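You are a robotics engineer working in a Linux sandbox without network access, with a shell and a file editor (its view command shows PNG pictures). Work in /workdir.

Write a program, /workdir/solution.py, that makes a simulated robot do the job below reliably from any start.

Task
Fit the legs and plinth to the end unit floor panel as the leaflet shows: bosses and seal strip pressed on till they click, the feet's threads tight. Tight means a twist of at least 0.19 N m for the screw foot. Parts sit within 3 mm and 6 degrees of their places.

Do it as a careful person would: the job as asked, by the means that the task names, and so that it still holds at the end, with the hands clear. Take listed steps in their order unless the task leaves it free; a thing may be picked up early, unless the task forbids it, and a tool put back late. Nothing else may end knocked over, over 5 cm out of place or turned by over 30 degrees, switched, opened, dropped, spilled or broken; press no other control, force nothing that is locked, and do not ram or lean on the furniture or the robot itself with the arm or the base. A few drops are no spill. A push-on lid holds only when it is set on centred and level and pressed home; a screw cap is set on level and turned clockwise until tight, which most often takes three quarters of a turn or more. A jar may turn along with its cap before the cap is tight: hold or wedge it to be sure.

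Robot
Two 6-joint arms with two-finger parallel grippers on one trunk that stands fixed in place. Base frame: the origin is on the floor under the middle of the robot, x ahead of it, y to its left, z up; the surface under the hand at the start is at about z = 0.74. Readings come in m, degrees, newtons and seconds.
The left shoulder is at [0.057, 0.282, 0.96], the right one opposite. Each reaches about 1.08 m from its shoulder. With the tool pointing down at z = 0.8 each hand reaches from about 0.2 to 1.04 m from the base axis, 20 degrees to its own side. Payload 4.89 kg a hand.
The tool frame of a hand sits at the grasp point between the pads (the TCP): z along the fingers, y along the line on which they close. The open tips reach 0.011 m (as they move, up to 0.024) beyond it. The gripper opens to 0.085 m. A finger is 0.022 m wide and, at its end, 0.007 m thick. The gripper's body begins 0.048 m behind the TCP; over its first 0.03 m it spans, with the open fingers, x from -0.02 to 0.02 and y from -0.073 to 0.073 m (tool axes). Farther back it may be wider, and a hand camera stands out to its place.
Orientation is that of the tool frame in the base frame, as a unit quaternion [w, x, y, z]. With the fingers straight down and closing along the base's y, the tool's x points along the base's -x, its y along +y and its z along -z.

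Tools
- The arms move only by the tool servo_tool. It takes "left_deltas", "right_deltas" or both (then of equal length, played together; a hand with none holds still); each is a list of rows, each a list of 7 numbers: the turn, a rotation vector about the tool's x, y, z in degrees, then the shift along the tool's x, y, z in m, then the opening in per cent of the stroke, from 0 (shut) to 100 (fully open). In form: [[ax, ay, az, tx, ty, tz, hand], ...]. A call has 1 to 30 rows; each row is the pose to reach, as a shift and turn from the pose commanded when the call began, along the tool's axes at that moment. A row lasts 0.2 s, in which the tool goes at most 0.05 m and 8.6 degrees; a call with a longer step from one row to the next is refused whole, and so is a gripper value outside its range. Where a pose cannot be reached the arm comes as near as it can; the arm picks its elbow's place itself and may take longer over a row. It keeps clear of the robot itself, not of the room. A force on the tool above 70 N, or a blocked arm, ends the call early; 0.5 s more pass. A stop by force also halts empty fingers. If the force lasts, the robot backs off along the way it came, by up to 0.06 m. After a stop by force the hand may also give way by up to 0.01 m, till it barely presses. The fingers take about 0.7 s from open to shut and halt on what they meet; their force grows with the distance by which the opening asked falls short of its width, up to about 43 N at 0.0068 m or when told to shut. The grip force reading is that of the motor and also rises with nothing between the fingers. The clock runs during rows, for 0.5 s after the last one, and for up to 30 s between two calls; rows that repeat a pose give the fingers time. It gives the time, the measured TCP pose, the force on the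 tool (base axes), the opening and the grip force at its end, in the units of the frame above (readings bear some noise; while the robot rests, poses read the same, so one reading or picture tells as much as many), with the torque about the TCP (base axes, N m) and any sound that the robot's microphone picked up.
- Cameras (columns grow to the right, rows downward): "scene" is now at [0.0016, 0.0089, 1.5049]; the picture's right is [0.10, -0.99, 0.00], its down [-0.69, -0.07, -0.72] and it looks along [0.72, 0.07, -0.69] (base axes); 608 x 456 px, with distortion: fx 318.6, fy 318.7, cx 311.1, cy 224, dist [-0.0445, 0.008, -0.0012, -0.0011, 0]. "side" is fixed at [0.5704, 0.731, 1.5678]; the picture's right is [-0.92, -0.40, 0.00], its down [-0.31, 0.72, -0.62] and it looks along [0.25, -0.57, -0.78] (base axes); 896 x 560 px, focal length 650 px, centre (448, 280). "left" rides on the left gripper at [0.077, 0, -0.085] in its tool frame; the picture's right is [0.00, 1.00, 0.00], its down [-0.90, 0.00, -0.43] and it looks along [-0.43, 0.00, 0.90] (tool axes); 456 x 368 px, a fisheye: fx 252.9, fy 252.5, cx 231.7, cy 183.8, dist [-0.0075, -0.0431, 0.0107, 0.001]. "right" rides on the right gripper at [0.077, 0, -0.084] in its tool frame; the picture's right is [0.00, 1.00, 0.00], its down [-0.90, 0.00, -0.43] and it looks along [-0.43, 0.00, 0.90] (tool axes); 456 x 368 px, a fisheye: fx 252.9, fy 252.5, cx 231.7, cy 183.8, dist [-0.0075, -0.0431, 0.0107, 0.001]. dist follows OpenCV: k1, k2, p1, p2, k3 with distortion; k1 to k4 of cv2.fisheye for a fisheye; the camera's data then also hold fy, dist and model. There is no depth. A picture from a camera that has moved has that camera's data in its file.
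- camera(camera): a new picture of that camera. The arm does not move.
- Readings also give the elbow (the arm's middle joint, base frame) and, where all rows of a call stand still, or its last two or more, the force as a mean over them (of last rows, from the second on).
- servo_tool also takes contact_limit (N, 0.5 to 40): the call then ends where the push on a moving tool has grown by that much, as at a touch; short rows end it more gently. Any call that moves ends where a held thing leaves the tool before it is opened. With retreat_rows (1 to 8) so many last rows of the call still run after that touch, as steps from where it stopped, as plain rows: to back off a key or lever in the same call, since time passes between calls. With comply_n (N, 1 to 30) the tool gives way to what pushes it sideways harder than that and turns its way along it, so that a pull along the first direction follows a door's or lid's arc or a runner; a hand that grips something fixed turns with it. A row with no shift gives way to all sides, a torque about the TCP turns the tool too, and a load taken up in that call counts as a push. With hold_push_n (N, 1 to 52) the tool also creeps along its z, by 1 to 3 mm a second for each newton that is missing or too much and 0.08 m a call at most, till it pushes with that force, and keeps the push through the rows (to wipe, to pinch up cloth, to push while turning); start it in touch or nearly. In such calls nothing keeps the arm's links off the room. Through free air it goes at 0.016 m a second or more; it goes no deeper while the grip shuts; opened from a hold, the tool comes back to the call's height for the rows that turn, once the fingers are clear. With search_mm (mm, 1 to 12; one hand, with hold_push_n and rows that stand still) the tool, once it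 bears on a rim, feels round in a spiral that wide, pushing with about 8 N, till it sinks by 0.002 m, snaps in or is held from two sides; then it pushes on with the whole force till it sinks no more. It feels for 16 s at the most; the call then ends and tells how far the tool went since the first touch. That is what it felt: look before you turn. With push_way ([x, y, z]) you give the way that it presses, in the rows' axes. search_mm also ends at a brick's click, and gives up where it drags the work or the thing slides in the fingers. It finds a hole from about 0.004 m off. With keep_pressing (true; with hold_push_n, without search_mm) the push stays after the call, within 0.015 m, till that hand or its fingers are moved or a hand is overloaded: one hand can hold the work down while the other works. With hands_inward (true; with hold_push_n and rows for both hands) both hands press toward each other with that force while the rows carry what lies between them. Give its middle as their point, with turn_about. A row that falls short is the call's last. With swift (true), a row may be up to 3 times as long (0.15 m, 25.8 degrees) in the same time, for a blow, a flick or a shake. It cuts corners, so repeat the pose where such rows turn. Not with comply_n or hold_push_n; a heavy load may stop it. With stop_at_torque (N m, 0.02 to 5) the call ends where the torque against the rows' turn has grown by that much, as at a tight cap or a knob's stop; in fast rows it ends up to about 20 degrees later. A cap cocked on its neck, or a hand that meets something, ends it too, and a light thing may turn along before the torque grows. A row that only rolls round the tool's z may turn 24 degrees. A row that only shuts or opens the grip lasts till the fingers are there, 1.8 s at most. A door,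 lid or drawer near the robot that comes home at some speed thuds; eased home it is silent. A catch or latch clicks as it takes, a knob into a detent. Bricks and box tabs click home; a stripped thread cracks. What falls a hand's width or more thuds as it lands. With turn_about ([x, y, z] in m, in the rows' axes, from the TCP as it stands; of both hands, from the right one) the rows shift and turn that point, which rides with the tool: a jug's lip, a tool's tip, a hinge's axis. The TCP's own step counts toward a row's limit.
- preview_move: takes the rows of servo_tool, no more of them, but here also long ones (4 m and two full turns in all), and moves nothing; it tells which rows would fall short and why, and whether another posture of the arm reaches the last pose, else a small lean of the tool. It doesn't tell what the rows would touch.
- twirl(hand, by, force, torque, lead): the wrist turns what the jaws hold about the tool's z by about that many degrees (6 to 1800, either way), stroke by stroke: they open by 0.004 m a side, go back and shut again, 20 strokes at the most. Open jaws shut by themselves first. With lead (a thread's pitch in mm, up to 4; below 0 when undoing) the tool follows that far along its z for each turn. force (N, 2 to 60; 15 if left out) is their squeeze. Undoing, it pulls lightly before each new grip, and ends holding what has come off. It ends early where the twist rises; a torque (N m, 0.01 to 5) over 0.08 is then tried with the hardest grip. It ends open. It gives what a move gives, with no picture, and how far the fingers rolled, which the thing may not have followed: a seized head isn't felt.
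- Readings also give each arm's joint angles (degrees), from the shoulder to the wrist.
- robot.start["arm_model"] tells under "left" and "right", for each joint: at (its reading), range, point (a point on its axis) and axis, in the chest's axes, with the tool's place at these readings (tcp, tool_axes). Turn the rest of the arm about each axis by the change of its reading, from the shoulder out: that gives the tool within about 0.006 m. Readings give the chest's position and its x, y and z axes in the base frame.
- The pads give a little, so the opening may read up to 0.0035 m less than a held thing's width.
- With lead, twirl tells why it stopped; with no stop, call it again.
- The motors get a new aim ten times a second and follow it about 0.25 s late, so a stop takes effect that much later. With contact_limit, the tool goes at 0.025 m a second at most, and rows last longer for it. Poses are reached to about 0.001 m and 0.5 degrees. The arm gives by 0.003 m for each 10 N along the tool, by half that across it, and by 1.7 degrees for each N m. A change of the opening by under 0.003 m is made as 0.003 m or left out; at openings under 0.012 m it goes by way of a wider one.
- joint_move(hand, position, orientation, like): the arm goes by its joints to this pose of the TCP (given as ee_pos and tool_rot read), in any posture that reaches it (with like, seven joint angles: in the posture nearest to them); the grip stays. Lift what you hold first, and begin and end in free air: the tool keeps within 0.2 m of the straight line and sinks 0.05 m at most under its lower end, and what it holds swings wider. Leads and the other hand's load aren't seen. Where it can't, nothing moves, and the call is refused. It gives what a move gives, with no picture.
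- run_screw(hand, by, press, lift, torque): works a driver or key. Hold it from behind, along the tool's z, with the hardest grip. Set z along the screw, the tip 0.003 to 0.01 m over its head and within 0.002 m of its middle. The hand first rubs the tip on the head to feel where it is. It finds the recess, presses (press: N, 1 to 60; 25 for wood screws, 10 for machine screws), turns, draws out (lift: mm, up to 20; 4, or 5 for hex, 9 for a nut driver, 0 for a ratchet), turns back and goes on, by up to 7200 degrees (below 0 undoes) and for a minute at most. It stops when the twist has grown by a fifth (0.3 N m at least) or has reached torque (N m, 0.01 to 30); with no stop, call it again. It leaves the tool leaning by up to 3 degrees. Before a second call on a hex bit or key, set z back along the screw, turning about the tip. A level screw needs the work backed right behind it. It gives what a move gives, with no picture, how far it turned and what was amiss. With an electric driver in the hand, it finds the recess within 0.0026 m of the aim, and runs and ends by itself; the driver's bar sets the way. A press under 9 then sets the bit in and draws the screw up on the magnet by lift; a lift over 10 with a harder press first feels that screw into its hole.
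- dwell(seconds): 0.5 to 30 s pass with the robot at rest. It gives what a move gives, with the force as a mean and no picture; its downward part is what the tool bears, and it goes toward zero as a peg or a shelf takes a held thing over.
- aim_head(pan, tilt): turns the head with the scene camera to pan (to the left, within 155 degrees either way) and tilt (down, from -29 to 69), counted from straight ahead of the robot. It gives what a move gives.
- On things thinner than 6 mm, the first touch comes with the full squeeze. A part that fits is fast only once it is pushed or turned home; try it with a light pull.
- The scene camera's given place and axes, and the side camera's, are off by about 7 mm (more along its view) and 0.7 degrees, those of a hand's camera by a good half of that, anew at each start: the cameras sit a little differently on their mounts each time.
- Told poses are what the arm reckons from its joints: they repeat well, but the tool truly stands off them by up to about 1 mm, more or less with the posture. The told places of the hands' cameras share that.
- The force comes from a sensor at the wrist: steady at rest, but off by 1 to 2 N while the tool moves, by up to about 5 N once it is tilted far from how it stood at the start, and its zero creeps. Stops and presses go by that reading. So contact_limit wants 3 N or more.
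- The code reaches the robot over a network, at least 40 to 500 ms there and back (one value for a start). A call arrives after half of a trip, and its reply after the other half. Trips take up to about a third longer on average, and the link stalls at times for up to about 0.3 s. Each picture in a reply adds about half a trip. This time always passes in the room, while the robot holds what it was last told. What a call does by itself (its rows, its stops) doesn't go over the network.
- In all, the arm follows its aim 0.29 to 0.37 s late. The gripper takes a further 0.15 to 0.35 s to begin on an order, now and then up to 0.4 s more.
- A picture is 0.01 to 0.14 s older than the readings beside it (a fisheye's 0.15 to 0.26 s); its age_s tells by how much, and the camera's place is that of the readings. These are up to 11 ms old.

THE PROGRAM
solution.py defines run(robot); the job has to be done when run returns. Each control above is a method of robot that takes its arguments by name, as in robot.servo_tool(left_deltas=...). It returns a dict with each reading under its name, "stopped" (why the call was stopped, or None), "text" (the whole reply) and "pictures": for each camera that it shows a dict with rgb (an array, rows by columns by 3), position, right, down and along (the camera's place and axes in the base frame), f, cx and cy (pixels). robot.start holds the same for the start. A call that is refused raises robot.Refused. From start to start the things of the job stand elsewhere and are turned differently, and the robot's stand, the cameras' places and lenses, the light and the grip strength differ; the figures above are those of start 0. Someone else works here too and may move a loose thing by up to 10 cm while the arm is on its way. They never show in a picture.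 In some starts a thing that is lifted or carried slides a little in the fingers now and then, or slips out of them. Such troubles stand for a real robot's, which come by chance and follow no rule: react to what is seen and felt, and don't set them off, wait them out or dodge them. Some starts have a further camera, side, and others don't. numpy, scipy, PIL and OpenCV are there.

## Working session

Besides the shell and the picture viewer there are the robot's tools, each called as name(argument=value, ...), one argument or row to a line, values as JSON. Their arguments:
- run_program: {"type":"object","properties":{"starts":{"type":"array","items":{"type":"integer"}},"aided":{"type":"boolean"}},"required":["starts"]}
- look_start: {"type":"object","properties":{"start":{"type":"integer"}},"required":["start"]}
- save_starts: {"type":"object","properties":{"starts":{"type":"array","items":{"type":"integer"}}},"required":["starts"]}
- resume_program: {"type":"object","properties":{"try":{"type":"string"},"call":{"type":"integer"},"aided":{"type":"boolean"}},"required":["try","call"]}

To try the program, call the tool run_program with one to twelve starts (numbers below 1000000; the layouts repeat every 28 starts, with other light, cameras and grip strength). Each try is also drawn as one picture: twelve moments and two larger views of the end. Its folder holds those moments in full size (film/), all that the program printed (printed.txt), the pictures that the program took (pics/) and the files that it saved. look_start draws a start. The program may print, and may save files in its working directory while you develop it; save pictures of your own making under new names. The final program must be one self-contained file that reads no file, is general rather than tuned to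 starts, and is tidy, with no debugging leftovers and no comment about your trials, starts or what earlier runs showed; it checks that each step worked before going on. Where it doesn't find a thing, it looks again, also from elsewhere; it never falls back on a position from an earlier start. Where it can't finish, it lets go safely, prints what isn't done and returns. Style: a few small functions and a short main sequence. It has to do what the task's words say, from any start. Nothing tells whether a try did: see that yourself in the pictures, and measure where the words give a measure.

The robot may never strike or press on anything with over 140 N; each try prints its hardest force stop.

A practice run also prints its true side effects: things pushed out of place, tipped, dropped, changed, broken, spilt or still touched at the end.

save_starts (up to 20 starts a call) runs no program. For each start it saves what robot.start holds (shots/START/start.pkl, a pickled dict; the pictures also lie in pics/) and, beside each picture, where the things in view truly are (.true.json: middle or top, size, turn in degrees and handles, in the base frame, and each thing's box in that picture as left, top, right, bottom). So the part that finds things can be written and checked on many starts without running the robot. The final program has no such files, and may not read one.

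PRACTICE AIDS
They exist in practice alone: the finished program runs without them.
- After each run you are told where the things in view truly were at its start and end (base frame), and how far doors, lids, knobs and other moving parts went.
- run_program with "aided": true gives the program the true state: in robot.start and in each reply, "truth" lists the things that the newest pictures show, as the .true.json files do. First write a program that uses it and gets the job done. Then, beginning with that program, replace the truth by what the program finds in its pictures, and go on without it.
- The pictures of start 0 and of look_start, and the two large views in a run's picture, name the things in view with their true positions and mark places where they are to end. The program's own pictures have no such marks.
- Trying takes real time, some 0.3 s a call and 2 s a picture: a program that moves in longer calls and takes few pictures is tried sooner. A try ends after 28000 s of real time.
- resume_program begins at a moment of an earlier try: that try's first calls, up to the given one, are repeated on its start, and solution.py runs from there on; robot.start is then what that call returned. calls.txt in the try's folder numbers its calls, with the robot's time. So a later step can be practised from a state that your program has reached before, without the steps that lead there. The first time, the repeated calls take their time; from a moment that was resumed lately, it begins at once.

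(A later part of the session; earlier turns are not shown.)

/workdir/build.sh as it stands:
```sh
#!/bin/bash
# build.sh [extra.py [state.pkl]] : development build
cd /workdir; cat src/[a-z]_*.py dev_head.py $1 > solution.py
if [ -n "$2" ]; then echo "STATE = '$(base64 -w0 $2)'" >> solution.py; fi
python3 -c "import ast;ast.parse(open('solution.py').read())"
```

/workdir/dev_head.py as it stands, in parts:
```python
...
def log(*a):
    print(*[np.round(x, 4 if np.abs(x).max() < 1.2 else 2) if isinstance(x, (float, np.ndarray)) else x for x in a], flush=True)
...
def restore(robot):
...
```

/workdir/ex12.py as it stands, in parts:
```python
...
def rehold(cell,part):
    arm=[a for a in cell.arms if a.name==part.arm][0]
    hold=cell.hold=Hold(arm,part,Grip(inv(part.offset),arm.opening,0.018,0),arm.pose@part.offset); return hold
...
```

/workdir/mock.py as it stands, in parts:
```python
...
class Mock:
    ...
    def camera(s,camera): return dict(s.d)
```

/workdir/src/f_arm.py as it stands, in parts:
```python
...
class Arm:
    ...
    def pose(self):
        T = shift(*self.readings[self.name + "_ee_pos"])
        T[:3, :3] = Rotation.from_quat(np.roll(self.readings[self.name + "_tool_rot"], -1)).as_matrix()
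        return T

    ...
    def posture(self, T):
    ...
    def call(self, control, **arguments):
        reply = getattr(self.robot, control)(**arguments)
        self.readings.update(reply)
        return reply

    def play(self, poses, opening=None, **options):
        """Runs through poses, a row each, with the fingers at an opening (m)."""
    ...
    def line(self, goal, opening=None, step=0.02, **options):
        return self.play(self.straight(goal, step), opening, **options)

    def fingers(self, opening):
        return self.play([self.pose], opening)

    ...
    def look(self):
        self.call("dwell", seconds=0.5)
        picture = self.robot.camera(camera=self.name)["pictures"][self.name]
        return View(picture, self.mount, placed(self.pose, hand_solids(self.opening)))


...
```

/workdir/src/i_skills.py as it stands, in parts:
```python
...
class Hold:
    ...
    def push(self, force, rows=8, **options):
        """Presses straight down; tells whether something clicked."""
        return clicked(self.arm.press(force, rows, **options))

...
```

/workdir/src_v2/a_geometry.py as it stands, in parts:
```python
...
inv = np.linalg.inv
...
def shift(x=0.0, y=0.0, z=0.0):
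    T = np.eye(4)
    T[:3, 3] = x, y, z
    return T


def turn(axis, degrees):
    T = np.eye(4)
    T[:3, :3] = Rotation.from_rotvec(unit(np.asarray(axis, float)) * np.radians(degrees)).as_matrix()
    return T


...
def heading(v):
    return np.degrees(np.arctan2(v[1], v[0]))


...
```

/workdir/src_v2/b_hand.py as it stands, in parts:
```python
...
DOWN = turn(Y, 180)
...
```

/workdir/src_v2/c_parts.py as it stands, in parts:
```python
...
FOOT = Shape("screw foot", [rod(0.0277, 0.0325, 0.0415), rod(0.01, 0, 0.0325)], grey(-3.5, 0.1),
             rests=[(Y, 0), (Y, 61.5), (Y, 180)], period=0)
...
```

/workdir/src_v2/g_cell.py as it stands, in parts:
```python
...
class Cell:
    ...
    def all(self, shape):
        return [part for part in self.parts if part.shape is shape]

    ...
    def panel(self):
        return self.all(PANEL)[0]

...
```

```bash
cd /workdir; cut -c1-420 runs/021_start2/printed.txt | head -60
```

```text
roll -4.84
    #440 866s twirl {'by': 180, 'force': 20, 'torque': 0.25, 'lead': 2.0}  fingers rolled: 180.0 / strokes: 3
381, 0.0554, 0.9203]
right_tool_rot: [0.024, -0.264, 0.964, -0.002]
right_contact_force: [0.0, 0.1, -0.5]
right_mean force: [-0.06, -0.15, -0.44]
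right_torque: [-0.01, 0.0, 0.02]
right_gripper_width: 0.0679
right_gripper_force: 0.0
right_joint angles: [25.9, 49.3, 0.0, 52.4, 104.5, 90.7, -4.8]
right_elbow: [0.3469, -0.2732, 1.237]
chest position: [0.0001, -0.0002, 0.9599]
chest axes: [[1.0, 0.0, 0.0], [0.0, 1.0, 0.0], [0.0, 0.0, 1.0]]
head pan, tilt: [-1.1, 34.5]
fingers rolled: 180.0
strokes: 3
  z [-1.57 -0.68 12.18] [ 0.   0.1 -0.5] [-0.01  0.    0.02]
      true leg tube [0.739, 0.055, 0.828] yaw -176.0 tilt 0
      true leg boss [0.739, 0.055, 0.769] yaw -150.0 tilt 0
    #443 886s twirl {'by': 180, 'force': 20, 'torque': 0.25, 'lead': 2.0}  fingers rolled: 180.0 / strokes: 3

  z [-5.39 -1.56 12.78] [-0.4 -0.1  0.2] [ 0.06 -0.01 -0.01]
      true leg tube [0.739, 0.055, 0.828] yaw 63.0 tilt 0
      true leg boss [0.739, 0.055, 0.769] yaw -150.0 tilt 0
    #446 906s twirl {'by': 180, 'force': 20, 'torque': 0.25, 'lead': 2.0}  fingers rolled: 180.0 / strokes: 3

  z [-7.51 -1.43 13.69] [-0.2  0.1 -0.4] [0.   0.01 0.01]
      true leg tube [0.739, 0.055, 0.828] yaw -50.0 tilt 0
      true leg boss [0.739, 0.055, 0.769] yaw -150.0 tilt 0
    #449 915s twirl {'by': 180, 'force': 20, 'torque': 0.25, 'lead': 2.0} it has come off its thread and is still held heard: pop / fingers rolled: 160.0 / strokes: 2

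  z [-6.08  1.22 16.13] [-1.6  0.1  2.4] [0.04 0.27 0.  ]
      true leg tube [0.733, 0.053, 0.83] yaw -162.0 tilt 6
      true leg boss [0.739, 0.055, 0.771] yaw 177.0 tilt 3
```

```bash
cd /workdir; python3 - <<'E'
s=open('/workdir/ex10.py').read().split('def run')[0]
s+='''
def run(robot):
    cell,resumed=restore(robot); P=cell.panel.pose; part=[p for p in cell.all(FOOT) if hasattr(p,'goal')][0]
    hold=rehold(cell,part); arm=hold.arm; goal=part.goal; u=P[:3,0]
    def feet():
        arm.robot.camera(camera=arm.name)
        print('      true',[(t['name'][-4:], t['centre'], t['yaw'], t['tilt']) for t in arm.robot.last.get('truth') or [] if np.linalg.norm(np.array(t['centre'])[:2]-goal[:2,3])<0.02])
    def about(a): return C@turn(Z,a)@inv(C)
    def show(t): log('  ',t,'z',1000*(arm.pose@hold.offset-goal)[:3,3],arm.force,np.array(arm.readings[arm.name+'_torque']),'roll',arm.posture(arm.pose)[5],arm.opening)
    C=shift(*hold.pose[:3,3]); done=0
    for stroke in range(4):
        hold.push(40,12); show('pushed')
        while arm.posture(arm.pose)[5]<125:
            T=arm.pose; r=arm.play([about(-a)@T for a in np.arange(1,7)*7.5]+[about(-45)@T],hold_push_n=40,push_way=list(map(float,-T[2,:3])),stop_at_torque=0.35); done+=45; show(done); feet()
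            if r['stopped']: return
        hold.push(1,6); show('relaxed'); arm.fingers(0.07); T=arm.pose
        arm.play([about(a)@T for a in np.arange(1,37)*7.5]); arm.fingers(0); show('regrip'); hold.offset=inv(arm.pose)@shift(*C[:2,3],(T@hold.offset)[2,3])
'''
open('/workdir/ex12.py','w').write(s)
E
./build.sh ex12.py runs/020_start2/state_439.pkl
```

```text
(no output)
```

resume_program(
  try="020_start2",
  call=439,
  aided=true,
)

```text
start 2: the program ran to its end; ended at 982 s after 66 calls; force stops 0; side effects: unit foot is still touched; picture: runs/022_start2/film.png
truly, at the start (base frame, m): end unit floor panel middle [0.8, -0.05, 0.749], turned -90.0 degrees; leg tube middle [0.756, 0.322, 0.805], turned 170.0 degrees; leg tube middle [0.887, 0.33, 0.805], turned -22.0 degrees; leg tube middle [0.631, 0.221, 0.805], turned 46.0 degrees; leg tube middle [0.745, 0.13, 0.805], turned -175.0 degrees; plinth peg ring middle [0.655, -0.253, 0.755], turned 61.0 degrees; plinth peg ring middle [0.719, -0.435, 0.755], turned 92.0 degrees; notched plinth board middle [0.975, -0.15, 0.816], turned -90.0 degrees; plinth vent grille middle [0.969, 0.069, 0.765], turned -110.0 degrees; leg boss middle [0.854, 0.267, 0.768], turned -90.0 degrees; screw foot middle [0.965, -0.407, 0.761], turned 86.0 degrees; leg boss middle [0.854, 0.183, 0.768], turned -90.0 degrees; screw foot middle [0.814, -0.454, 0.761], turned -128.0 degrees; leg boss middle [0.936, 0.267, 0.768], turned -90.0 degrees; screw foot middle [0.906, -0.313, 0.761], turned -90.0 degrees; leg boss middle [0.936, 0.183, 0.768], turned -90.0 degrees
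truly, at the end (base frame, m): end unit floor panel middle [0.8, -0.05, 0.749], turned -90.0 degrees; leg tube middle [0.834, 0.054, 0.828], turned 80.0 degrees; leg tube middle [0.74, 0.056, 0.828], turned -136.0 degrees; leg tube middle [0.833, -0.155, 0.828], turned 16.0 degrees; leg tube middle [0.738, -0.155, 0.828], turned 171.0 degrees; plinth peg ring middle [0.845, -0.155, 0.806], turned -90.0 degrees; plinth peg ring middle [0.846, 0.054, 0.806], turned -90.0 degrees; notched plinth board middle [0.881, -0.05, 0.828], turned -90.0 degrees; plinth vent grille middle [0.89, -0.05, 0.873], turned -90.0 degrees; leg boss middle [0.739, 0.055, 0.768], turned -150.0 degrees; screw foot middle [0.965, -0.407, 0.761], turned 86.0 degrees; leg boss middle [0.834, 0.055, 0.769], turned -105.0 degrees; screw foot middle [0.814, -0.454, 0.761], turned -128.0 degrees; leg boss middle [0.739, -0.155, 0.769], turned -120.0 degrees; screw foot middle [0.906, -0.313, 0.761], turned -90.0 degrees; leg boss middle [0.834, -0.155, 0.769], turned -120.0 degrees
0.55 0.0552
      true [('tube', [0.738, 0.055, 0.828], -134.0, 1), ('boss', [0.739, 0.055, 0.768], -150.0, 0)]
    #483 933s servo_tool {'hold_push_n': 1, 'push_way': [0.03, -0.02, 1.0]}  
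   relaxed z [-1.68 -0.9   2.91] [3.  2.2 1. ] [ 0.33 -0.33 -0.01] roll 130.62 0.0552
   regrip z [-3.01  0.53  3.31] [ 0.1 -0.2  0.5] [0.05 0.05 0.  ] roll -139.37 0.0557
    #488 949s servo_tool {'hold_push_n': 40, 'push_way': [0.04, -0.02, 1.0]}  
   pushed z [2.18 0.35 2.07] [-3.3 -2.9 39.3] [-0.34 -0.26 -0.03] roll -139.03 0.0557
    #489 952s servo_tool {'hold_push_n': 40, 'push_way': [0.02, -0.02, 1.0], 'stop_at_torque': 0.35}  
   720 z [ 1.77 -0.96  1.66] [-2.8  0.3 39.5] [-0.34 -0.32  0.  ] roll -94.59 0.0557
      true [('tube', [0.741, 0.055, 0.828], -135.0, 1), ('boss', [0.739, 0.055, 0.768], -150.0, 0)]
    #491 954s servo_tool {'hold_push_n': 40, 'push_way': [0.02, -0.02, 1.0], 'stop_at_torque': 0.35}  
   765 z [ 0.07 -1.89  0.87] [ 0.5  2.5 39.2] [-0.41  0.01  0.02] roll -49.86 0.0557
      true [('tube', [0.74, 0.054, 0.828], -135.0, 1), ('boss', [0.739, 0.055, 0.768], -150.0, 0)]
    #493 957s servo_tool {'hold_push_n': 40, 'push_way': [0.02, -0.02, 1.0], 'stop_at_torque': 0.35}  
   810 z [-1.29 -1.94  0.35] [ 1.6  2.2 38.5] [-0.33  0.16  0.01] roll -5.24 0.0557
      true [('tube', [0.74, 0.054, 0.828], -135.0, 1), ('boss', [0.739, 0.055, 0.768], -150.0, 0)]
    #495 960s servo_tool {'hold_push_n': 40, 'push_way': [0.01, -0.03, 1.0], 'stop_at_torque': 0.35}  
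   855 z [-2.03 -1.04  0.18] [ 2.6  1.3 40.9] [0.11 0.44 0.03] roll 39.28 0.0557
      true [('tube', [0.738, 0.054, 0.828], -136.0, 2), ('boss', [0.739, 0.055, 0.768], -150.0, 0)]
    #497 963s servo_tool {'hold_push_n': 40, 'push_way': [0.01, -0.04, 1.0], 'stop_at_torque': 0.35}  
   900 z [-2.21  0.07 -0.27] [ 1.9  0.2 39.8] [0.26 0.36 0.01] roll 84.64 0.0557
      true [('tube', [0.738, 0.054, 0.828], -136.0, 2), ('boss', [0.739, 0.055, 0.768], -150.0, 0)]
    #499 966s servo_tool {'hold_push_n': 40, 'push_way': [0.01, -0.05, 1.0], 'stop_at_torque': 0.35}  
   945 z [-1.27  1.28 -0.59] [ 2.  -1.4 39.2] [ 0.59 -0.03  0.03] roll 130.37 0.0557
      true [('tube', [0.738, 0.055, 0.828], -136.0, 2), ('boss', [0.739, 0.055, 0.768], -150.0, 0)]
    #501 969s servo_tool {'hold_push_n': 1, 'push_way': [0.01, -0.05, 1.0]}  
   relaxed z [-1.92  0.31 -0.17] [4.4 1.2 0.4] [ 0.11 -0.43 -0.04] roll 130.65 0.0557
   regrip z [-0.9407  0.1468 -0.4798] [-0.2 -0.3  0.3] [0.07 0.03 0.  ] roll -138.59 0.0552
```

```bash
cd /workdir; sed 's/{.hold_push_n.*}//' runs/022_start2/printed.txt | cut -c1-220  | head -90
```

```text
    #440 851s servo_tool   
   pushed z [ 1.85  1.29 11.08] [-3.   0.  39.5] [0.03 0.1  0.04] roll -4.88 0.0552
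    #441 853s servo_tool   
   45 z [ 2.66 -0.31 10.08] [-2.   1.1 38.4] [0.06 0.01 0.05] roll 40.64 0.0552
      true [('tube', [0.74, 0.055, 0.828], -128.0, 1), ('boss', [0.739, 0.055, 0.768], -150.0, 0)]
    #443 856s servo_tool   
   90 z [ 1.68 -1.92  9.69] [-0.7  2.6 40. ] [0.08 0.09 0.04] roll 85.83 0.0552
      true [('tube', [0.74, 0.055, 0.828], -128.0, 0), ('boss', [0.739, 0.055, 0.768], -150.0, 0)]
    #445 859s servo_tool   
   135 z [ 0.4  -3.33  9.28] [ 0.6  1.8 39.8] [0.03 0.02 0.05] roll 130.74 0.0552
      true [('tube', [0.74, 0.054, 0.828], -129.0, 1), ('boss', [0.739, 0.055, 0.768], -150.0, 0)]
    #447 862s servo_tool   
   relaxed z [-0.43 -4.31  9.88] [2.3 2.1 0.6] [ 0.26 -0.39  0.03] roll 130.67 0.0552
   regrip z [-6.62  2.02  9.3 ] [0.  0.1 0.4] [-0.01  0.02  0.03] roll -140.77 0.0559
    #452 878s servo_tool   
   pushed z [1.57 0.08 8.  ] [-3.  -2.1 40.6] [-0.4  -0.05 -0.02] roll -140.46 0.0559
    #453 880s servo_tool   
   180 z [ 1.06 -0.64  7.52] [-2.7 -1.4 39.8] [-0.35  0.06  0.04] roll -95.72 0.0559
      true [('tube', [0.74, 0.056, 0.828], -129.0, 0), ('boss', [0.739, 0.055, 0.768], -150.0, 0)]
    #455 883s servo_tool   
   225 z [ 0.04 -0.98  6.98] [-1.9  0.5 38.9] [-0.22  0.1   0.04] roll -50.28 0.0559
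      true [('tube', [0.74, 0.055, 0.828], -129.0, 0), ('boss', [0.739, 0.055, 0.768], -150.0, 0)]
    #457 886s servo_tool   
   270 z [-0.69 -0.12  6.5 ] [-1.3  2.6 40.5] [-0.06  0.17  0.01] roll -4.92 0.0559
      true [('tube', [0.74, 0.055, 0.828], -130.0, 0), ('boss', [0.739, 0.055, 0.768], -150.0, 0)]
    #459 889s servo_tool   
   315 z [-0.48  0.24  5.89] [ 0.2  3.  39.6] [0.12 0.17 0.04] roll 40.42 0.0559
      true [('tube', [0.74, 0.055, 0.828], -130.0, 0), ('boss', [0.739, 0.055, 0.768], -150.0, 0)]
    #461 892s servo_tool   
   360 z [ 0.36 -0.28  5.51] [ 0.7  2.8 39.5] [0.25 0.19 0.03] roll 85.66 0.0557
      true [('tube', [0.739, 0.054, 0.828], -131.0, 0), ('boss', [0.739, 0.055, 0.768], -150.0, 0)]
    #463 894s servo_tool   
   405 z [ 0.43 -1.32  4.83] [ 1.3  2.  39.5] [0.27 0.01 0.01] roll 130.51 0.0557
      true [('tube', [0.739, 0.054, 0.828], -131.0, 1), ('boss', [0.739, 0.055, 0.768], -150.0, 0)]
    #465 897s servo_tool   
   relaxed z [-0.48 -2.26  5.39] [3.3 2.1 0.2] [ 0.29 -0.37  0.  ] roll 130.6 0.0557
   regrip z [-2.63 -0.53  6.32] [0.1 0.3 2.8] [-0.04  0.09  0.  ] roll -139.98 0.0552
    #470 914s servo_tool   
   pushed z [1.7  0.01 4.92] [-3.7 -2.4 39.7] [-0.3  -0.05  0.  ] roll -139.87 0.0552
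    #471 916s servo_tool   
   450 z [ 0.79 -0.98  4.31] [-2.2  0.4 39. ] [-0.27 -0.07  0.06] roll -95.16 0.0552
      true [('tube', [0.74, 0.055, 0.828], -132.0, 0), ('boss', [0.739, 0.055, 0.768], -150.0, 0)]
    #473 919s servo_tool   
   495 z [-0.07 -0.93  4.  ] [-1.2  1.7 39.7] [-0.29 -0.01  0.02] roll -50.24 0.0552
      true [('tube', [0.74, 0.055, 0.828], -132.0, 0), ('boss', [0.739, 0.055, 0.768], -150.0, 0)]
    #475 922s servo_tool   
   540 z [-0.38 -0.98  3.59] [ 0.8  1.7 38.9] [-0.23  0.15  0.03] roll -5.06 0.0552
      true [('tube', [0.74, 0.055, 0.828], -133.0, 1), ('boss', [0.739, 0.055, 0.768], -150.0, 0)]
    #477 924s servo_tool   
   585 z [-1.22 -0.83  3.32] [ 2.4  2.6 39.5] [0.08 0.34 0.01] roll 39.86 0.0552
      true [('tube', [0.739, 0.054, 0.828], -133.0, 1), ('boss', [0.739, 0.055, 0.768], -150.0, 0)]
    #479 927s servo_tool   
   630 z [-1.18 -0.14  2.64] [ 2.5  0.5 38.9] [0.29 0.17 0.03] roll 85.13 0.0552
      true [('tube', [0.739, 0.054, 0.828], -134.0, 1), ('boss', [0.739, 0.055, 0.768], -150.0, 0)]
    #481 930s servo_tool   
   675 z [-0.96 -0.06  2.41] [ 1.3 -0.1 39.8] [0.26 0.07 0.01] roll 130.55 0.0552
      true [('tube', [0.738, 0.055, 0.828], -134.0, 1), ('boss', [0.739, 0.055, 0.768], -150.0, 0)]
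    #483 933s servo_tool   
   relaxed z [-1.68 -0.9   2.91] [3.  2.2 1. ] [ 0.33 -0.33 -0.01] roll 130.62 0.0552
   regrip z [-3.01  0.53  3.31] [ 0.1 -0.2  0.5] [0.05 0.05 0.  ] roll -139.37 0.0557
    #488 949s servo_tool   
   pushed z [2.18 0.35 2.07] [-3.3 -2.9 39.3] [-0.34 -0.26 -0.03] roll -139.03 0.0557
    #489 952s servo_tool   
   720 z [ 1.77 -0.96  1.66] [-2.8  0.3 39.5] [-0.34 -0.32  0.  ] roll -94.59 0.0557
      true [('tube', [0.741, 0.055, 0.828], -135.0, 1), ('boss', [0.739, 0.055, 0.768], -150.0, 0)]
    #491 954s servo_tool   
   765 z [ 0.07 -1.89  0.87] [ 0.5  2.5 39.2] [-0.41  0.01  0.02] roll -49.86 0.0557
      true [('tube', [0.74, 0.054, 0.828], -135.0, 1), ('boss', [0.739, 0.055, 0.768], -150.0, 0)]
    #493 957s servo_tool   
   810 z [-1.29 -1.94  0.35] [ 1.6  2.2 38.5] [-0.33  0.16  0.01] roll -5.24 0.0557
      true [('tube', [0.74, 0.054, 0.828], -135.0, 1), ('boss', [0.739, 0.055, 0.768], -150.0, 0)]
    #495 960s servo_tool   
   855 z [-2.03 -1.04  0.18] [ 2.6  1.3 40.9] [0.11 0.44 0.03] roll 39.28 0.0557
      true [('tube', [0.738, 0.054, 0.828], -136.0, 2), ('boss', [0.739, 0.055, 0.768], -150.0, 0)]
    #497 963s servo_tool   
   900 z [-2.21  0.07 -0.27] [ 1.9  0.2 39.8] [0.26 0.36 0.01] roll 84.64 0.0557
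      true [('tube', [0.738, 0.054, 0.828], -136.0, 2), ('boss', [0.739, 0.055, 0.768], -150.0, 0)]
    #499 966s servo_tool   
   945 z [-1.27  1.28 -0.59] [ 2.  -1.4 39.2] [ 0.59 -0.03  0.03] roll 130.37 0.0557
      true [('tube', [0.738, 0.055, 0.828], -136.0, 2), ('boss', [0.739, 0.055, 0.768], -150.0, 0)]
    #501 969s servo_tool   
   relaxed z [-1.92  0.31 -0.17] [4.4 1.2 0.4] [ 0.11 -0.43 -0.04] roll 130.65 0.0557
   regrip z [-0.9407  0.1468 -0.4798] [-0.2 -0.3  0.3] [0.07 0.03 0.  ] roll -138.59 0.0552
```

```bash
cd /workdir; tail -2 runs/022_start2/calls.txt; python3 - <<'E'
s=open('/workdir/ex10.py').read().split('def run')[0]
s+='''
def run(robot):
    cell,resumed=restore(robot); P=cell.panel.pose; part=[p for p in cell.all(FOOT) if hasattr(p,'goal')][0]
    hold=rehold(cell,part); arm=hold.arm; goal=part.goal; u=P[:3,0]
    def feet():
        arm.robot.camera(camera=arm.name)
        print('      true',[(t['name'][-4:], t['centre'], t['yaw'], t['tilt']) for t in arm.robot.last.get('truth') or [] if np.linalg.norm(np.array(t['centre'])[:2]-goal[:2,3])<0.02])
    def show(t): log('  ',t,'z',1000*(arm.pose-goal)[:3,3],arm.force,np.array(arm.readings[arm.name+'_torque']),'roll',arm.posture(arm.pose)[5],arm.opening)
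    arm.fingers(0.07); z=arm.pose[2,3]; T=shift(*goal[:2,3],z)@turn(Z,heading(arm.pose[:3,1])-90)@DOWN
    arm.line(T); arm.look(); arm.fingers(0); show('grip'); hold.push(40,12); show('pushed')
    for k in range(18):
        T=arm.pose; r=arm.play([T@turn(Z,a) for a in (5,10,15,15)],hold_push_n=40,stop_at_torque=0.33); show(k*15+15); feet()
        if r['stopped']: break
    arm.call('dwell',seconds=1); show('dwell')
    hold.push(1,6); show('relaxed'); arm.fingers(0.07); show('open'); arm.look(); feet()
'''
open('/workdir/ex12.py','w').write(s)
E
./build.sh ex12.py runs/020_start2/state_439.pkl
```

```text
504 979.6 s servo_tool
505 982.1 s servo_tool
```

resume_program(
  try="022_start2",
  call=505,
  aided=true,
)

```text
start 2: the program ran to its end; ended at 1026 s after 34 calls; force stops 0; side effects: none; picture: runs/023_start2/film.png
truly, at the start (base frame, m): end unit floor panel middle [0.8, -0.05, 0.749], turned -90.0 degrees; leg tube middle [0.756, 0.322, 0.805], turned 170.0 degrees; leg tube middle [0.887, 0.33, 0.805], turned -22.0 degrees; leg tube middle [0.631, 0.221, 0.805], turned 46.0 degrees; leg tube middle [0.745, 0.13, 0.805], turned -175.0 degrees; plinth peg ring middle [0.655, -0.253, 0.755], turned 61.0 degrees; plinth peg ring middle [0.719, -0.435, 0.755], turned 92.0 degrees; notched plinth board middle [0.975, -0.15, 0.816], turned -90.0 degrees; plinth vent grille middle [0.969, 0.069, 0.765], turned -110.0 degrees; leg boss middle [0.854, 0.267, 0.768], turned -90.0 degrees; screw foot middle [0.965, -0.407, 0.761], turned 86.0 degrees; leg boss middle [0.854, 0.183, 0.768], turned -90.0 degrees; screw foot middle [0.814, -0.454, 0.761], turned -128.0 degrees; leg boss middle [0.936, 0.267, 0.768], turned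 -90.0 degrees; screw foot middle [0.906, -0.313, 0.761], turned -90.0 degrees; leg boss middle [0.936, 0.183, 0.768], turned -90.0 degrees
truly, at the end (base frame, m): end unit floor panel middle [0.8, -0.05, 0.749], turned -90.0 degrees; leg tube middle [0.834, 0.054, 0.828], turned 80.0 degrees; leg tube middle [0.739, 0.055, 0.828], turned -158.0 degrees; leg tube middle [0.833, -0.155, 0.828], turned 16.0 degrees; leg tube middle [0.738, -0.155, 0.828], turned 171.0 degrees; plinth peg ring middle [0.845, -0.155, 0.806], turned -90.0 degrees; plinth peg ring middle [0.846, 0.054, 0.806], turned -90.0 degrees; notched plinth board middle [0.882, -0.05, 0.828], turned -90.0 degrees; plinth vent grille middle [0.89, -0.05, 0.873], turned -90.0 degrees; leg boss middle [0.739, 0.055, 0.768], turned -154.0 degrees; screw foot middle [0.965, -0.407, 0.761], turned 86.0 degrees; leg boss middle [0.834, 0.055, 0.769], turned -105.0 degrees; screw foot middle [0.814, -0.454, 0.761], turned -128.0 degrees; leg boss middle [0.739, -0.155, 0.769], turned -120.0 degrees; screw foot middle [0.906, -0.313, 0.761], turned -90.0 degrees; leg boss middle [0.834, -0.155, 0.769], turned -120.0 degrees
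.85  0.71 48.48] [-3.2 -1.5 38.2] [-0.05  0.3   0.04] roll -79.74 0.0552
      true [('tube', [0.74, 0.056, 0.828], -138.0, 1), ('boss', [0.739, 0.055, 0.768], -150.0, 0)]
    #454 1003s servo_tool {'hold_push_n': 40, 'stop_at_torque': 0.33}  
   75 z [ 1.45  1.21 48.38] [-4.  -2.5 40.4] [-0.1   0.14  0.02] roll -64.88 0.0552
      true [('tube', [0.74, 0.056, 0.828], -139.0, 1), ('boss', [0.739, 0.055, 0.768], -150.0, 0)]
    #456 1005s servo_tool {'hold_push_n': 40, 'stop_at_torque': 0.33}  
   90 z [ 1.35  0.91 48.08] [-2.6 -1.3 38.6] [-0.02  0.17  0.03] roll -49.87 0.0552
      true [('tube', [0.74, 0.056, 0.828], -139.0, 1), ('boss', [0.739, 0.055, 0.768], -150.0, 0)]
    #458 1008s servo_tool {'hold_push_n': 40, 'stop_at_torque': 0.33}  
   105 z [ 1.25  1.11 47.88] [-2.6 -2.3 38.8] [-0.1   0.14  0.  ] roll -34.9 0.0552
      true [('tube', [0.74, 0.056, 0.828], -139.0, 1), ('boss', [0.739, 0.055, 0.768], -150.0, 0)]
    #460 1010s servo_tool {'hold_push_n': 40, 'stop_at_torque': 0.33}  
   120 z [ 1.65  0.91 47.48] [-3.5 -1.8 40.1] [-0.04  0.06  0.03] roll -19.93 0.0552
      true [('tube', [0.74, 0.056, 0.828], -140.0, 1), ('boss', [0.739, 0.055, 0.768], -150.0, 0)]
    #462 1012s servo_tool {'hold_push_n': 40, 'stop_at_torque': 0.33}  
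   135 z [ 1.65  1.31 47.28] [-3.  -2.1 40.4] [-0.1   0.1   0.07] roll -5.04 0.0552
      true [('tube', [0.74, 0.056, 0.828], -142.0, 1), ('boss', [0.739, 0.055, 0.768], -150.0, 0)]
    #464 1015s servo_tool {'hold_push_n': 40, 'stop_at_torque': 0.33}  
   150 z [ 1.45  1.11 46.98] [-2.9 -1.  40.2] [-0.07  0.12  0.08] roll 10.07 0.0552
      true [('tube', [0.74, 0.056, 0.828], -153.0, 1), ('boss', [0.739, 0.055, 0.768], -152.0, 0)]
    #466 1017s servo_tool {'hold_push_n': 40, 'stop_at_torque': 0.33} stopped in row 3 (right hand): the torque grew by the amount asked; the commanded pose is now the measured one 
   165 z [ 2.15  0.81 47.28] [-1.3 -0.6  3.2] [-0.04  0.11  0.  ] roll 21.65 0.0552
      true [('tube', [0.741, 0.056, 0.828], -158.0, 1), ('boss', [0.739, 0.055, 0.768], -154.0, 0)]
   dwell z [ 2.15  0.91 47.28] [-1.2 -0.6  3.2] [-0.03  0.1   0.02] roll 21.67 0.0552
    #469 1022s servo_tool {'hold_push_n': 1, 'push_way': [0.02, -0.0, 1.0]}  
   relaxed z [ 1.85  0.71 47.28] [-0.6 -0.4  2.3] [0.02 0.01 0.01] roll 21.68 0.0552
   open z [ 1.75  0.61 46.28] [0.2 0.  0.1] [ 0.01  0.06 -0.01] roll 21.67 0.0703
      true [('tube', [0.739, 0.055, 0.828], -158.0, 0), ('boss', [0.739, 0.055, 0.768], -154.0, 0)]
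```

```bash
cd /workdir; sed 's/{.hold_push_n.*}//' runs/023_start2/printed.txt | grep -v "servo_tool   $" | cut -c1-220  | head -60
```

```text
   grip z [-0.05  0.51 50.18] [ 0.  -0.1 -0.1] [0.   0.04 0.  ] roll -139.89 0.0552
   pushed z [ 1.35  0.61 49.68] [-3.6 -3.3 40.3] [-0.26  0.29 -0.01] roll -139.83 0.0552
   15 z [ 1.15  0.61 49.48] [-3.6 -3.6 40.3] [-0.24  0.15  0.04] roll -124.75 0.0552
      true [('tube', [0.74, 0.056, 0.828], -137.0, 1), ('boss', [0.739, 0.055, 0.768], -150.0, 0)]
   30 z [ 1.15  0.41 48.88] [-4.2 -3.5 40.6] [-0.35  0.26  0.03] roll -109.79 0.0552
      true [('tube', [0.74, 0.056, 0.828], -137.0, 1), ('boss', [0.739, 0.055, 0.768], -150.0, 0)]
   45 z [ 1.05  0.61 48.78] [-5.  -3.4 40.6] [-0.24  0.26  0.03] roll -94.87 0.0552
      true [('tube', [0.74, 0.056, 0.828], -138.0, 1), ('boss', [0.739, 0.055, 0.768], -150.0, 0)]
   60 z [ 0.85  0.71 48.48] [-3.2 -1.5 38.2] [-0.05  0.3   0.04] roll -79.74 0.0552
      true [('tube', [0.74, 0.056, 0.828], -138.0, 1), ('boss', [0.739, 0.055, 0.768], -150.0, 0)]
   75 z [ 1.45  1.21 48.38] [-4.  -2.5 40.4] [-0.1   0.14  0.02] roll -64.88 0.0552
      true [('tube', [0.74, 0.056, 0.828], -139.0, 1), ('boss', [0.739, 0.055, 0.768], -150.0, 0)]
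   90 z [ 1.35  0.91 48.08] [-2.6 -1.3 38.6] [-0.02  0.17  0.03] roll -49.87 0.0552
      true [('tube', [0.74, 0.056, 0.828], -139.0, 1), ('boss', [0.739, 0.055, 0.768], -150.0, 0)]
   105 z [ 1.25  1.11 47.88] [-2.6 -2.3 38.8] [-0.1   0.14  0.  ] roll -34.9 0.0552
      true [('tube', [0.74, 0.056, 0.828], -139.0, 1), ('boss', [0.739, 0.055, 0.768], -150.0, 0)]
   120 z [ 1.65  0.91 47.48] [-3.5 -1.8 40.1] [-0.04  0.06  0.03] roll -19.93 0.0552
      true [('tube', [0.74, 0.056, 0.828], -140.0, 1), ('boss', [0.739, 0.055, 0.768], -150.0, 0)]
   135 z [ 1.65  1.31 47.28] [-3.  -2.1 40.4] [-0.1   0.1   0.07] roll -5.04 0.0552
      true [('tube', [0.74, 0.056, 0.828], -142.0, 1), ('boss', [0.739, 0.055, 0.768], -150.0, 0)]
   150 z [ 1.45  1.11 46.98] [-2.9 -1.  40.2] [-0.07  0.12  0.08] roll 10.07 0.0552
      true [('tube', [0.74, 0.056, 0.828], -153.0, 1), ('boss', [0.739, 0.055, 0.768], -152.0, 0)]
    #466 1017s servo_tool  stopped in row 3 (right hand): the torque grew by the amount asked; the commanded pose is now the measured one 
   165 z [ 2.15  0.81 47.28] [-1.3 -0.6  3.2] [-0.04  0.11  0.  ] roll 21.65 0.0552
      true [('tube', [0.741, 0.056, 0.828], -158.0, 1), ('boss', [0.739, 0.055, 0.768], -154.0, 0)]
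   dwell z [ 2.15  0.91 47.28] [-1.2 -0.6  3.2] [-0.03  0.1   0.02] roll 21.67 0.0552
   relaxed z [ 1.85  0.71 47.28] [-0.6 -0.4  2.3] [0.02 0.01 0.01] roll 21.68 0.0552
   open z [ 1.75  0.61 46.28] [0.2 0.  0.1] [ 0.01  0.06 -0.01] roll 21.67 0.0703
      true [('tube', [0.739, 0.055, 0.828], -158.0, 0), ('boss', [0.739, 0.055, 0.768], -154.0, 0)]
```

```bash
cd /workdir; tail -8 runs/023_start2/calls.txt; python3 - <<'E'
s=open('/workdir/ex10.py').read().split('def run')[0]
s+='''
def run(robot):
    cell,resumed=restore(robot); P=cell.panel.pose; part=[p for p in cell.all(FOOT) if hasattr(p,'goal')][0]
    hold=rehold(cell,part); arm=hold.arm; goal=part.goal; u=P[:3,0]
    def feet():
        arm.robot.camera(camera=arm.name)
        print('      true',[(t['name'][-4:], t['centre'], t['yaw'], t['tilt']) for t in arm.robot.last.get('truth') or [] if np.linalg.norm(np.array(t['centre'])[:2]-goal[:2,3])<0.02])
    def show(t): log('  ',t,'z',1000*(arm.pose-goal)[:3,3],arm.force,np.array(arm.readings[arm.name+'_torque']),'roll',arm.posture(arm.pose)[5],arm.opening)
    z=arm.pose[2,3]; T=shift(*goal[:2,3],z)@turn(Z,heading(arm.pose[:3,1])-90)@DOWN
    arm.play([T@turn(Z,-20*k) for k in range(1,10)]); arm.fingers(0); show('grip')
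    for F in (20,40,50):
      for lim in (0.1,0.15,0.2,0.25,0.3,0.4):
        hold.push(F,10); T=arm.pose; show('pushed')
        r=arm.play([T@turn(Z,a) for a in (2,4,6,8,10,12,14,16,18,20)],hold_push_n=F,stop_at_torque=lim); show('F%d lim %.2f %s'%(F,lim,'STOP' if r['stopped'] else '')); feet()
        if not r['stopped'] and lim>0.14: break
    hold.push(1,6); arm.fingers(0.07)
'''
open('/workdir/ex12.py','w').write(s)
E
./build.sh ex12.py runs/020_start2/state_439.pkl
```

```text
532 1017.3 s servo_tool
533 1017.6 s camera
534 1019.6 s dwell
535 1021.7 s servo_tool
536 1023.2 s servo_tool
537 1024.6 s dwell
538 1024.9 s camera
539 1025.4 s camera
```

resume_program(
  try="023_start2",
  call=539,
  aided=true,
)

```text
start 2: the program crashed; ended at 1026 s after 1 calls; force stops 0; side effects: none; picture: runs/024_start2/film.png
truly, at the start (base frame, m): end unit floor panel middle [0.8, -0.05, 0.749], turned -90.0 degrees; leg tube middle [0.756, 0.322, 0.805], turned 170.0 degrees; leg tube middle [0.887, 0.33, 0.805], turned -22.0 degrees; leg tube middle [0.631, 0.221, 0.805], turned 46.0 degrees; leg tube middle [0.745, 0.13, 0.805], turned -175.0 degrees; plinth peg ring middle [0.655, -0.253, 0.755], turned 61.0 degrees; plinth peg ring middle [0.719, -0.435, 0.755], turned 92.0 degrees; notched plinth board middle [0.975, -0.15, 0.816], turned -90.0 degrees; plinth vent grille middle [0.969, 0.069, 0.765], turned -110.0 degrees; leg boss middle [0.854, 0.267, 0.768], turned -90.0 degrees; screw foot middle [0.965, -0.407, 0.761], turned 86.0 degrees; leg boss middle [0.854, 0.183, 0.768], turned -90.0 degrees; screw foot middle [0.814, -0.454, 0.761], turned -128.0 degrees; leg boss middle [0.936, 0.267, 0.768], turned -90.0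 degrees; screw foot middle [0.906, -0.313, 0.761], turned -90.0 degrees; leg boss middle [0.936, 0.183, 0.768], turned -90.0 degrees
truly, at the end (base frame, m): end unit floor panel middle [0.8, -0.05, 0.749], turned -90.0 degrees; leg tube middle [0.834, 0.054, 0.828], turned 80.0 degrees; leg tube middle [0.739, 0.055, 0.828], turned -158.0 degrees; leg tube middle [0.833, -0.155, 0.828], turned 16.0 degrees; leg tube middle [0.738, -0.155, 0.828], turned 171.0 degrees; plinth peg ring middle [0.845, -0.155, 0.806], turned -90.0 degrees; plinth peg ring middle [0.846, 0.054, 0.806], turned -90.0 degrees; notched plinth board middle [0.882, -0.05, 0.828], turned -90.0 degrees; plinth vent grille middle [0.89, -0.05, 0.873], turned -90.0 degrees; leg boss middle [0.739, 0.055, 0.768], turned -154.0 degrees; screw foot middle [0.965, -0.407, 0.761], turned 86.0 degrees; leg boss middle [0.834, 0.055, 0.769], turned -105.0 degrees; screw foot middle [0.814, -0.454, 0.761], turned -128.0 degrees; leg boss middle [0.739, -0.155, 0.769], turned -120.0 degrees; screw foot middle [0.906, -0.313, 0.761], turned -90.0 degrees; leg boss middle [0.834, -0.155, 0.769], turned -120.0 degrees
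Traceback (most recent call last):
  File "solution.py", line 1281, in run
    arm.play([T@turn(Z,-20*k) for k in range(1,10)]); arm.fingers(0); show('grip')
    ~~~~~~~~^^^^^^^^^^^^^^^^^^^^^^^^^^^^^^^^^^^^^^^^
  File "solution.py", line 706, in play
    reply = self.call("servo_tool", **{self.name + "_deltas": rows}, **options)
  File "solution.py", line 692, in call
    reply = getattr(self.robot, control)(**arguments)
  File "solution.py", line 1195, in f
    r = getattr(s.robot, k)(**a); s.n += 1; s.last = r
Refused: row 1 steps farther than a row can; nothing moved
```

```bash
cd /workdir; sed 's/{.hold_push_n.*}//' runs/024_start2/printed.txt | grep -v "servo_tool" | grep -v pushed| cut -c1-220  | head -60
```

```text
Traceback (most recent call last):
  File "solution.py", line 1281, in run
    arm.play([T@turn(Z,-20*k) for k in range(1,10)]); arm.fingers(0); show('grip')
    ~~~~~~~~^^^^^^^^^^^^^^^^^^^^^^^^^^^^^^^^^^^^^^^^
  File "solution.py", line 706, in play
  File "solution.py", line 692, in call
    reply = getattr(self.robot, control)(**arguments)
  File "solution.py", line 1195, in f
    r = getattr(s.robot, k)(**a); s.n += 1; s.last = r
Refused: row 1 steps farther than a row can; nothing moved
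```

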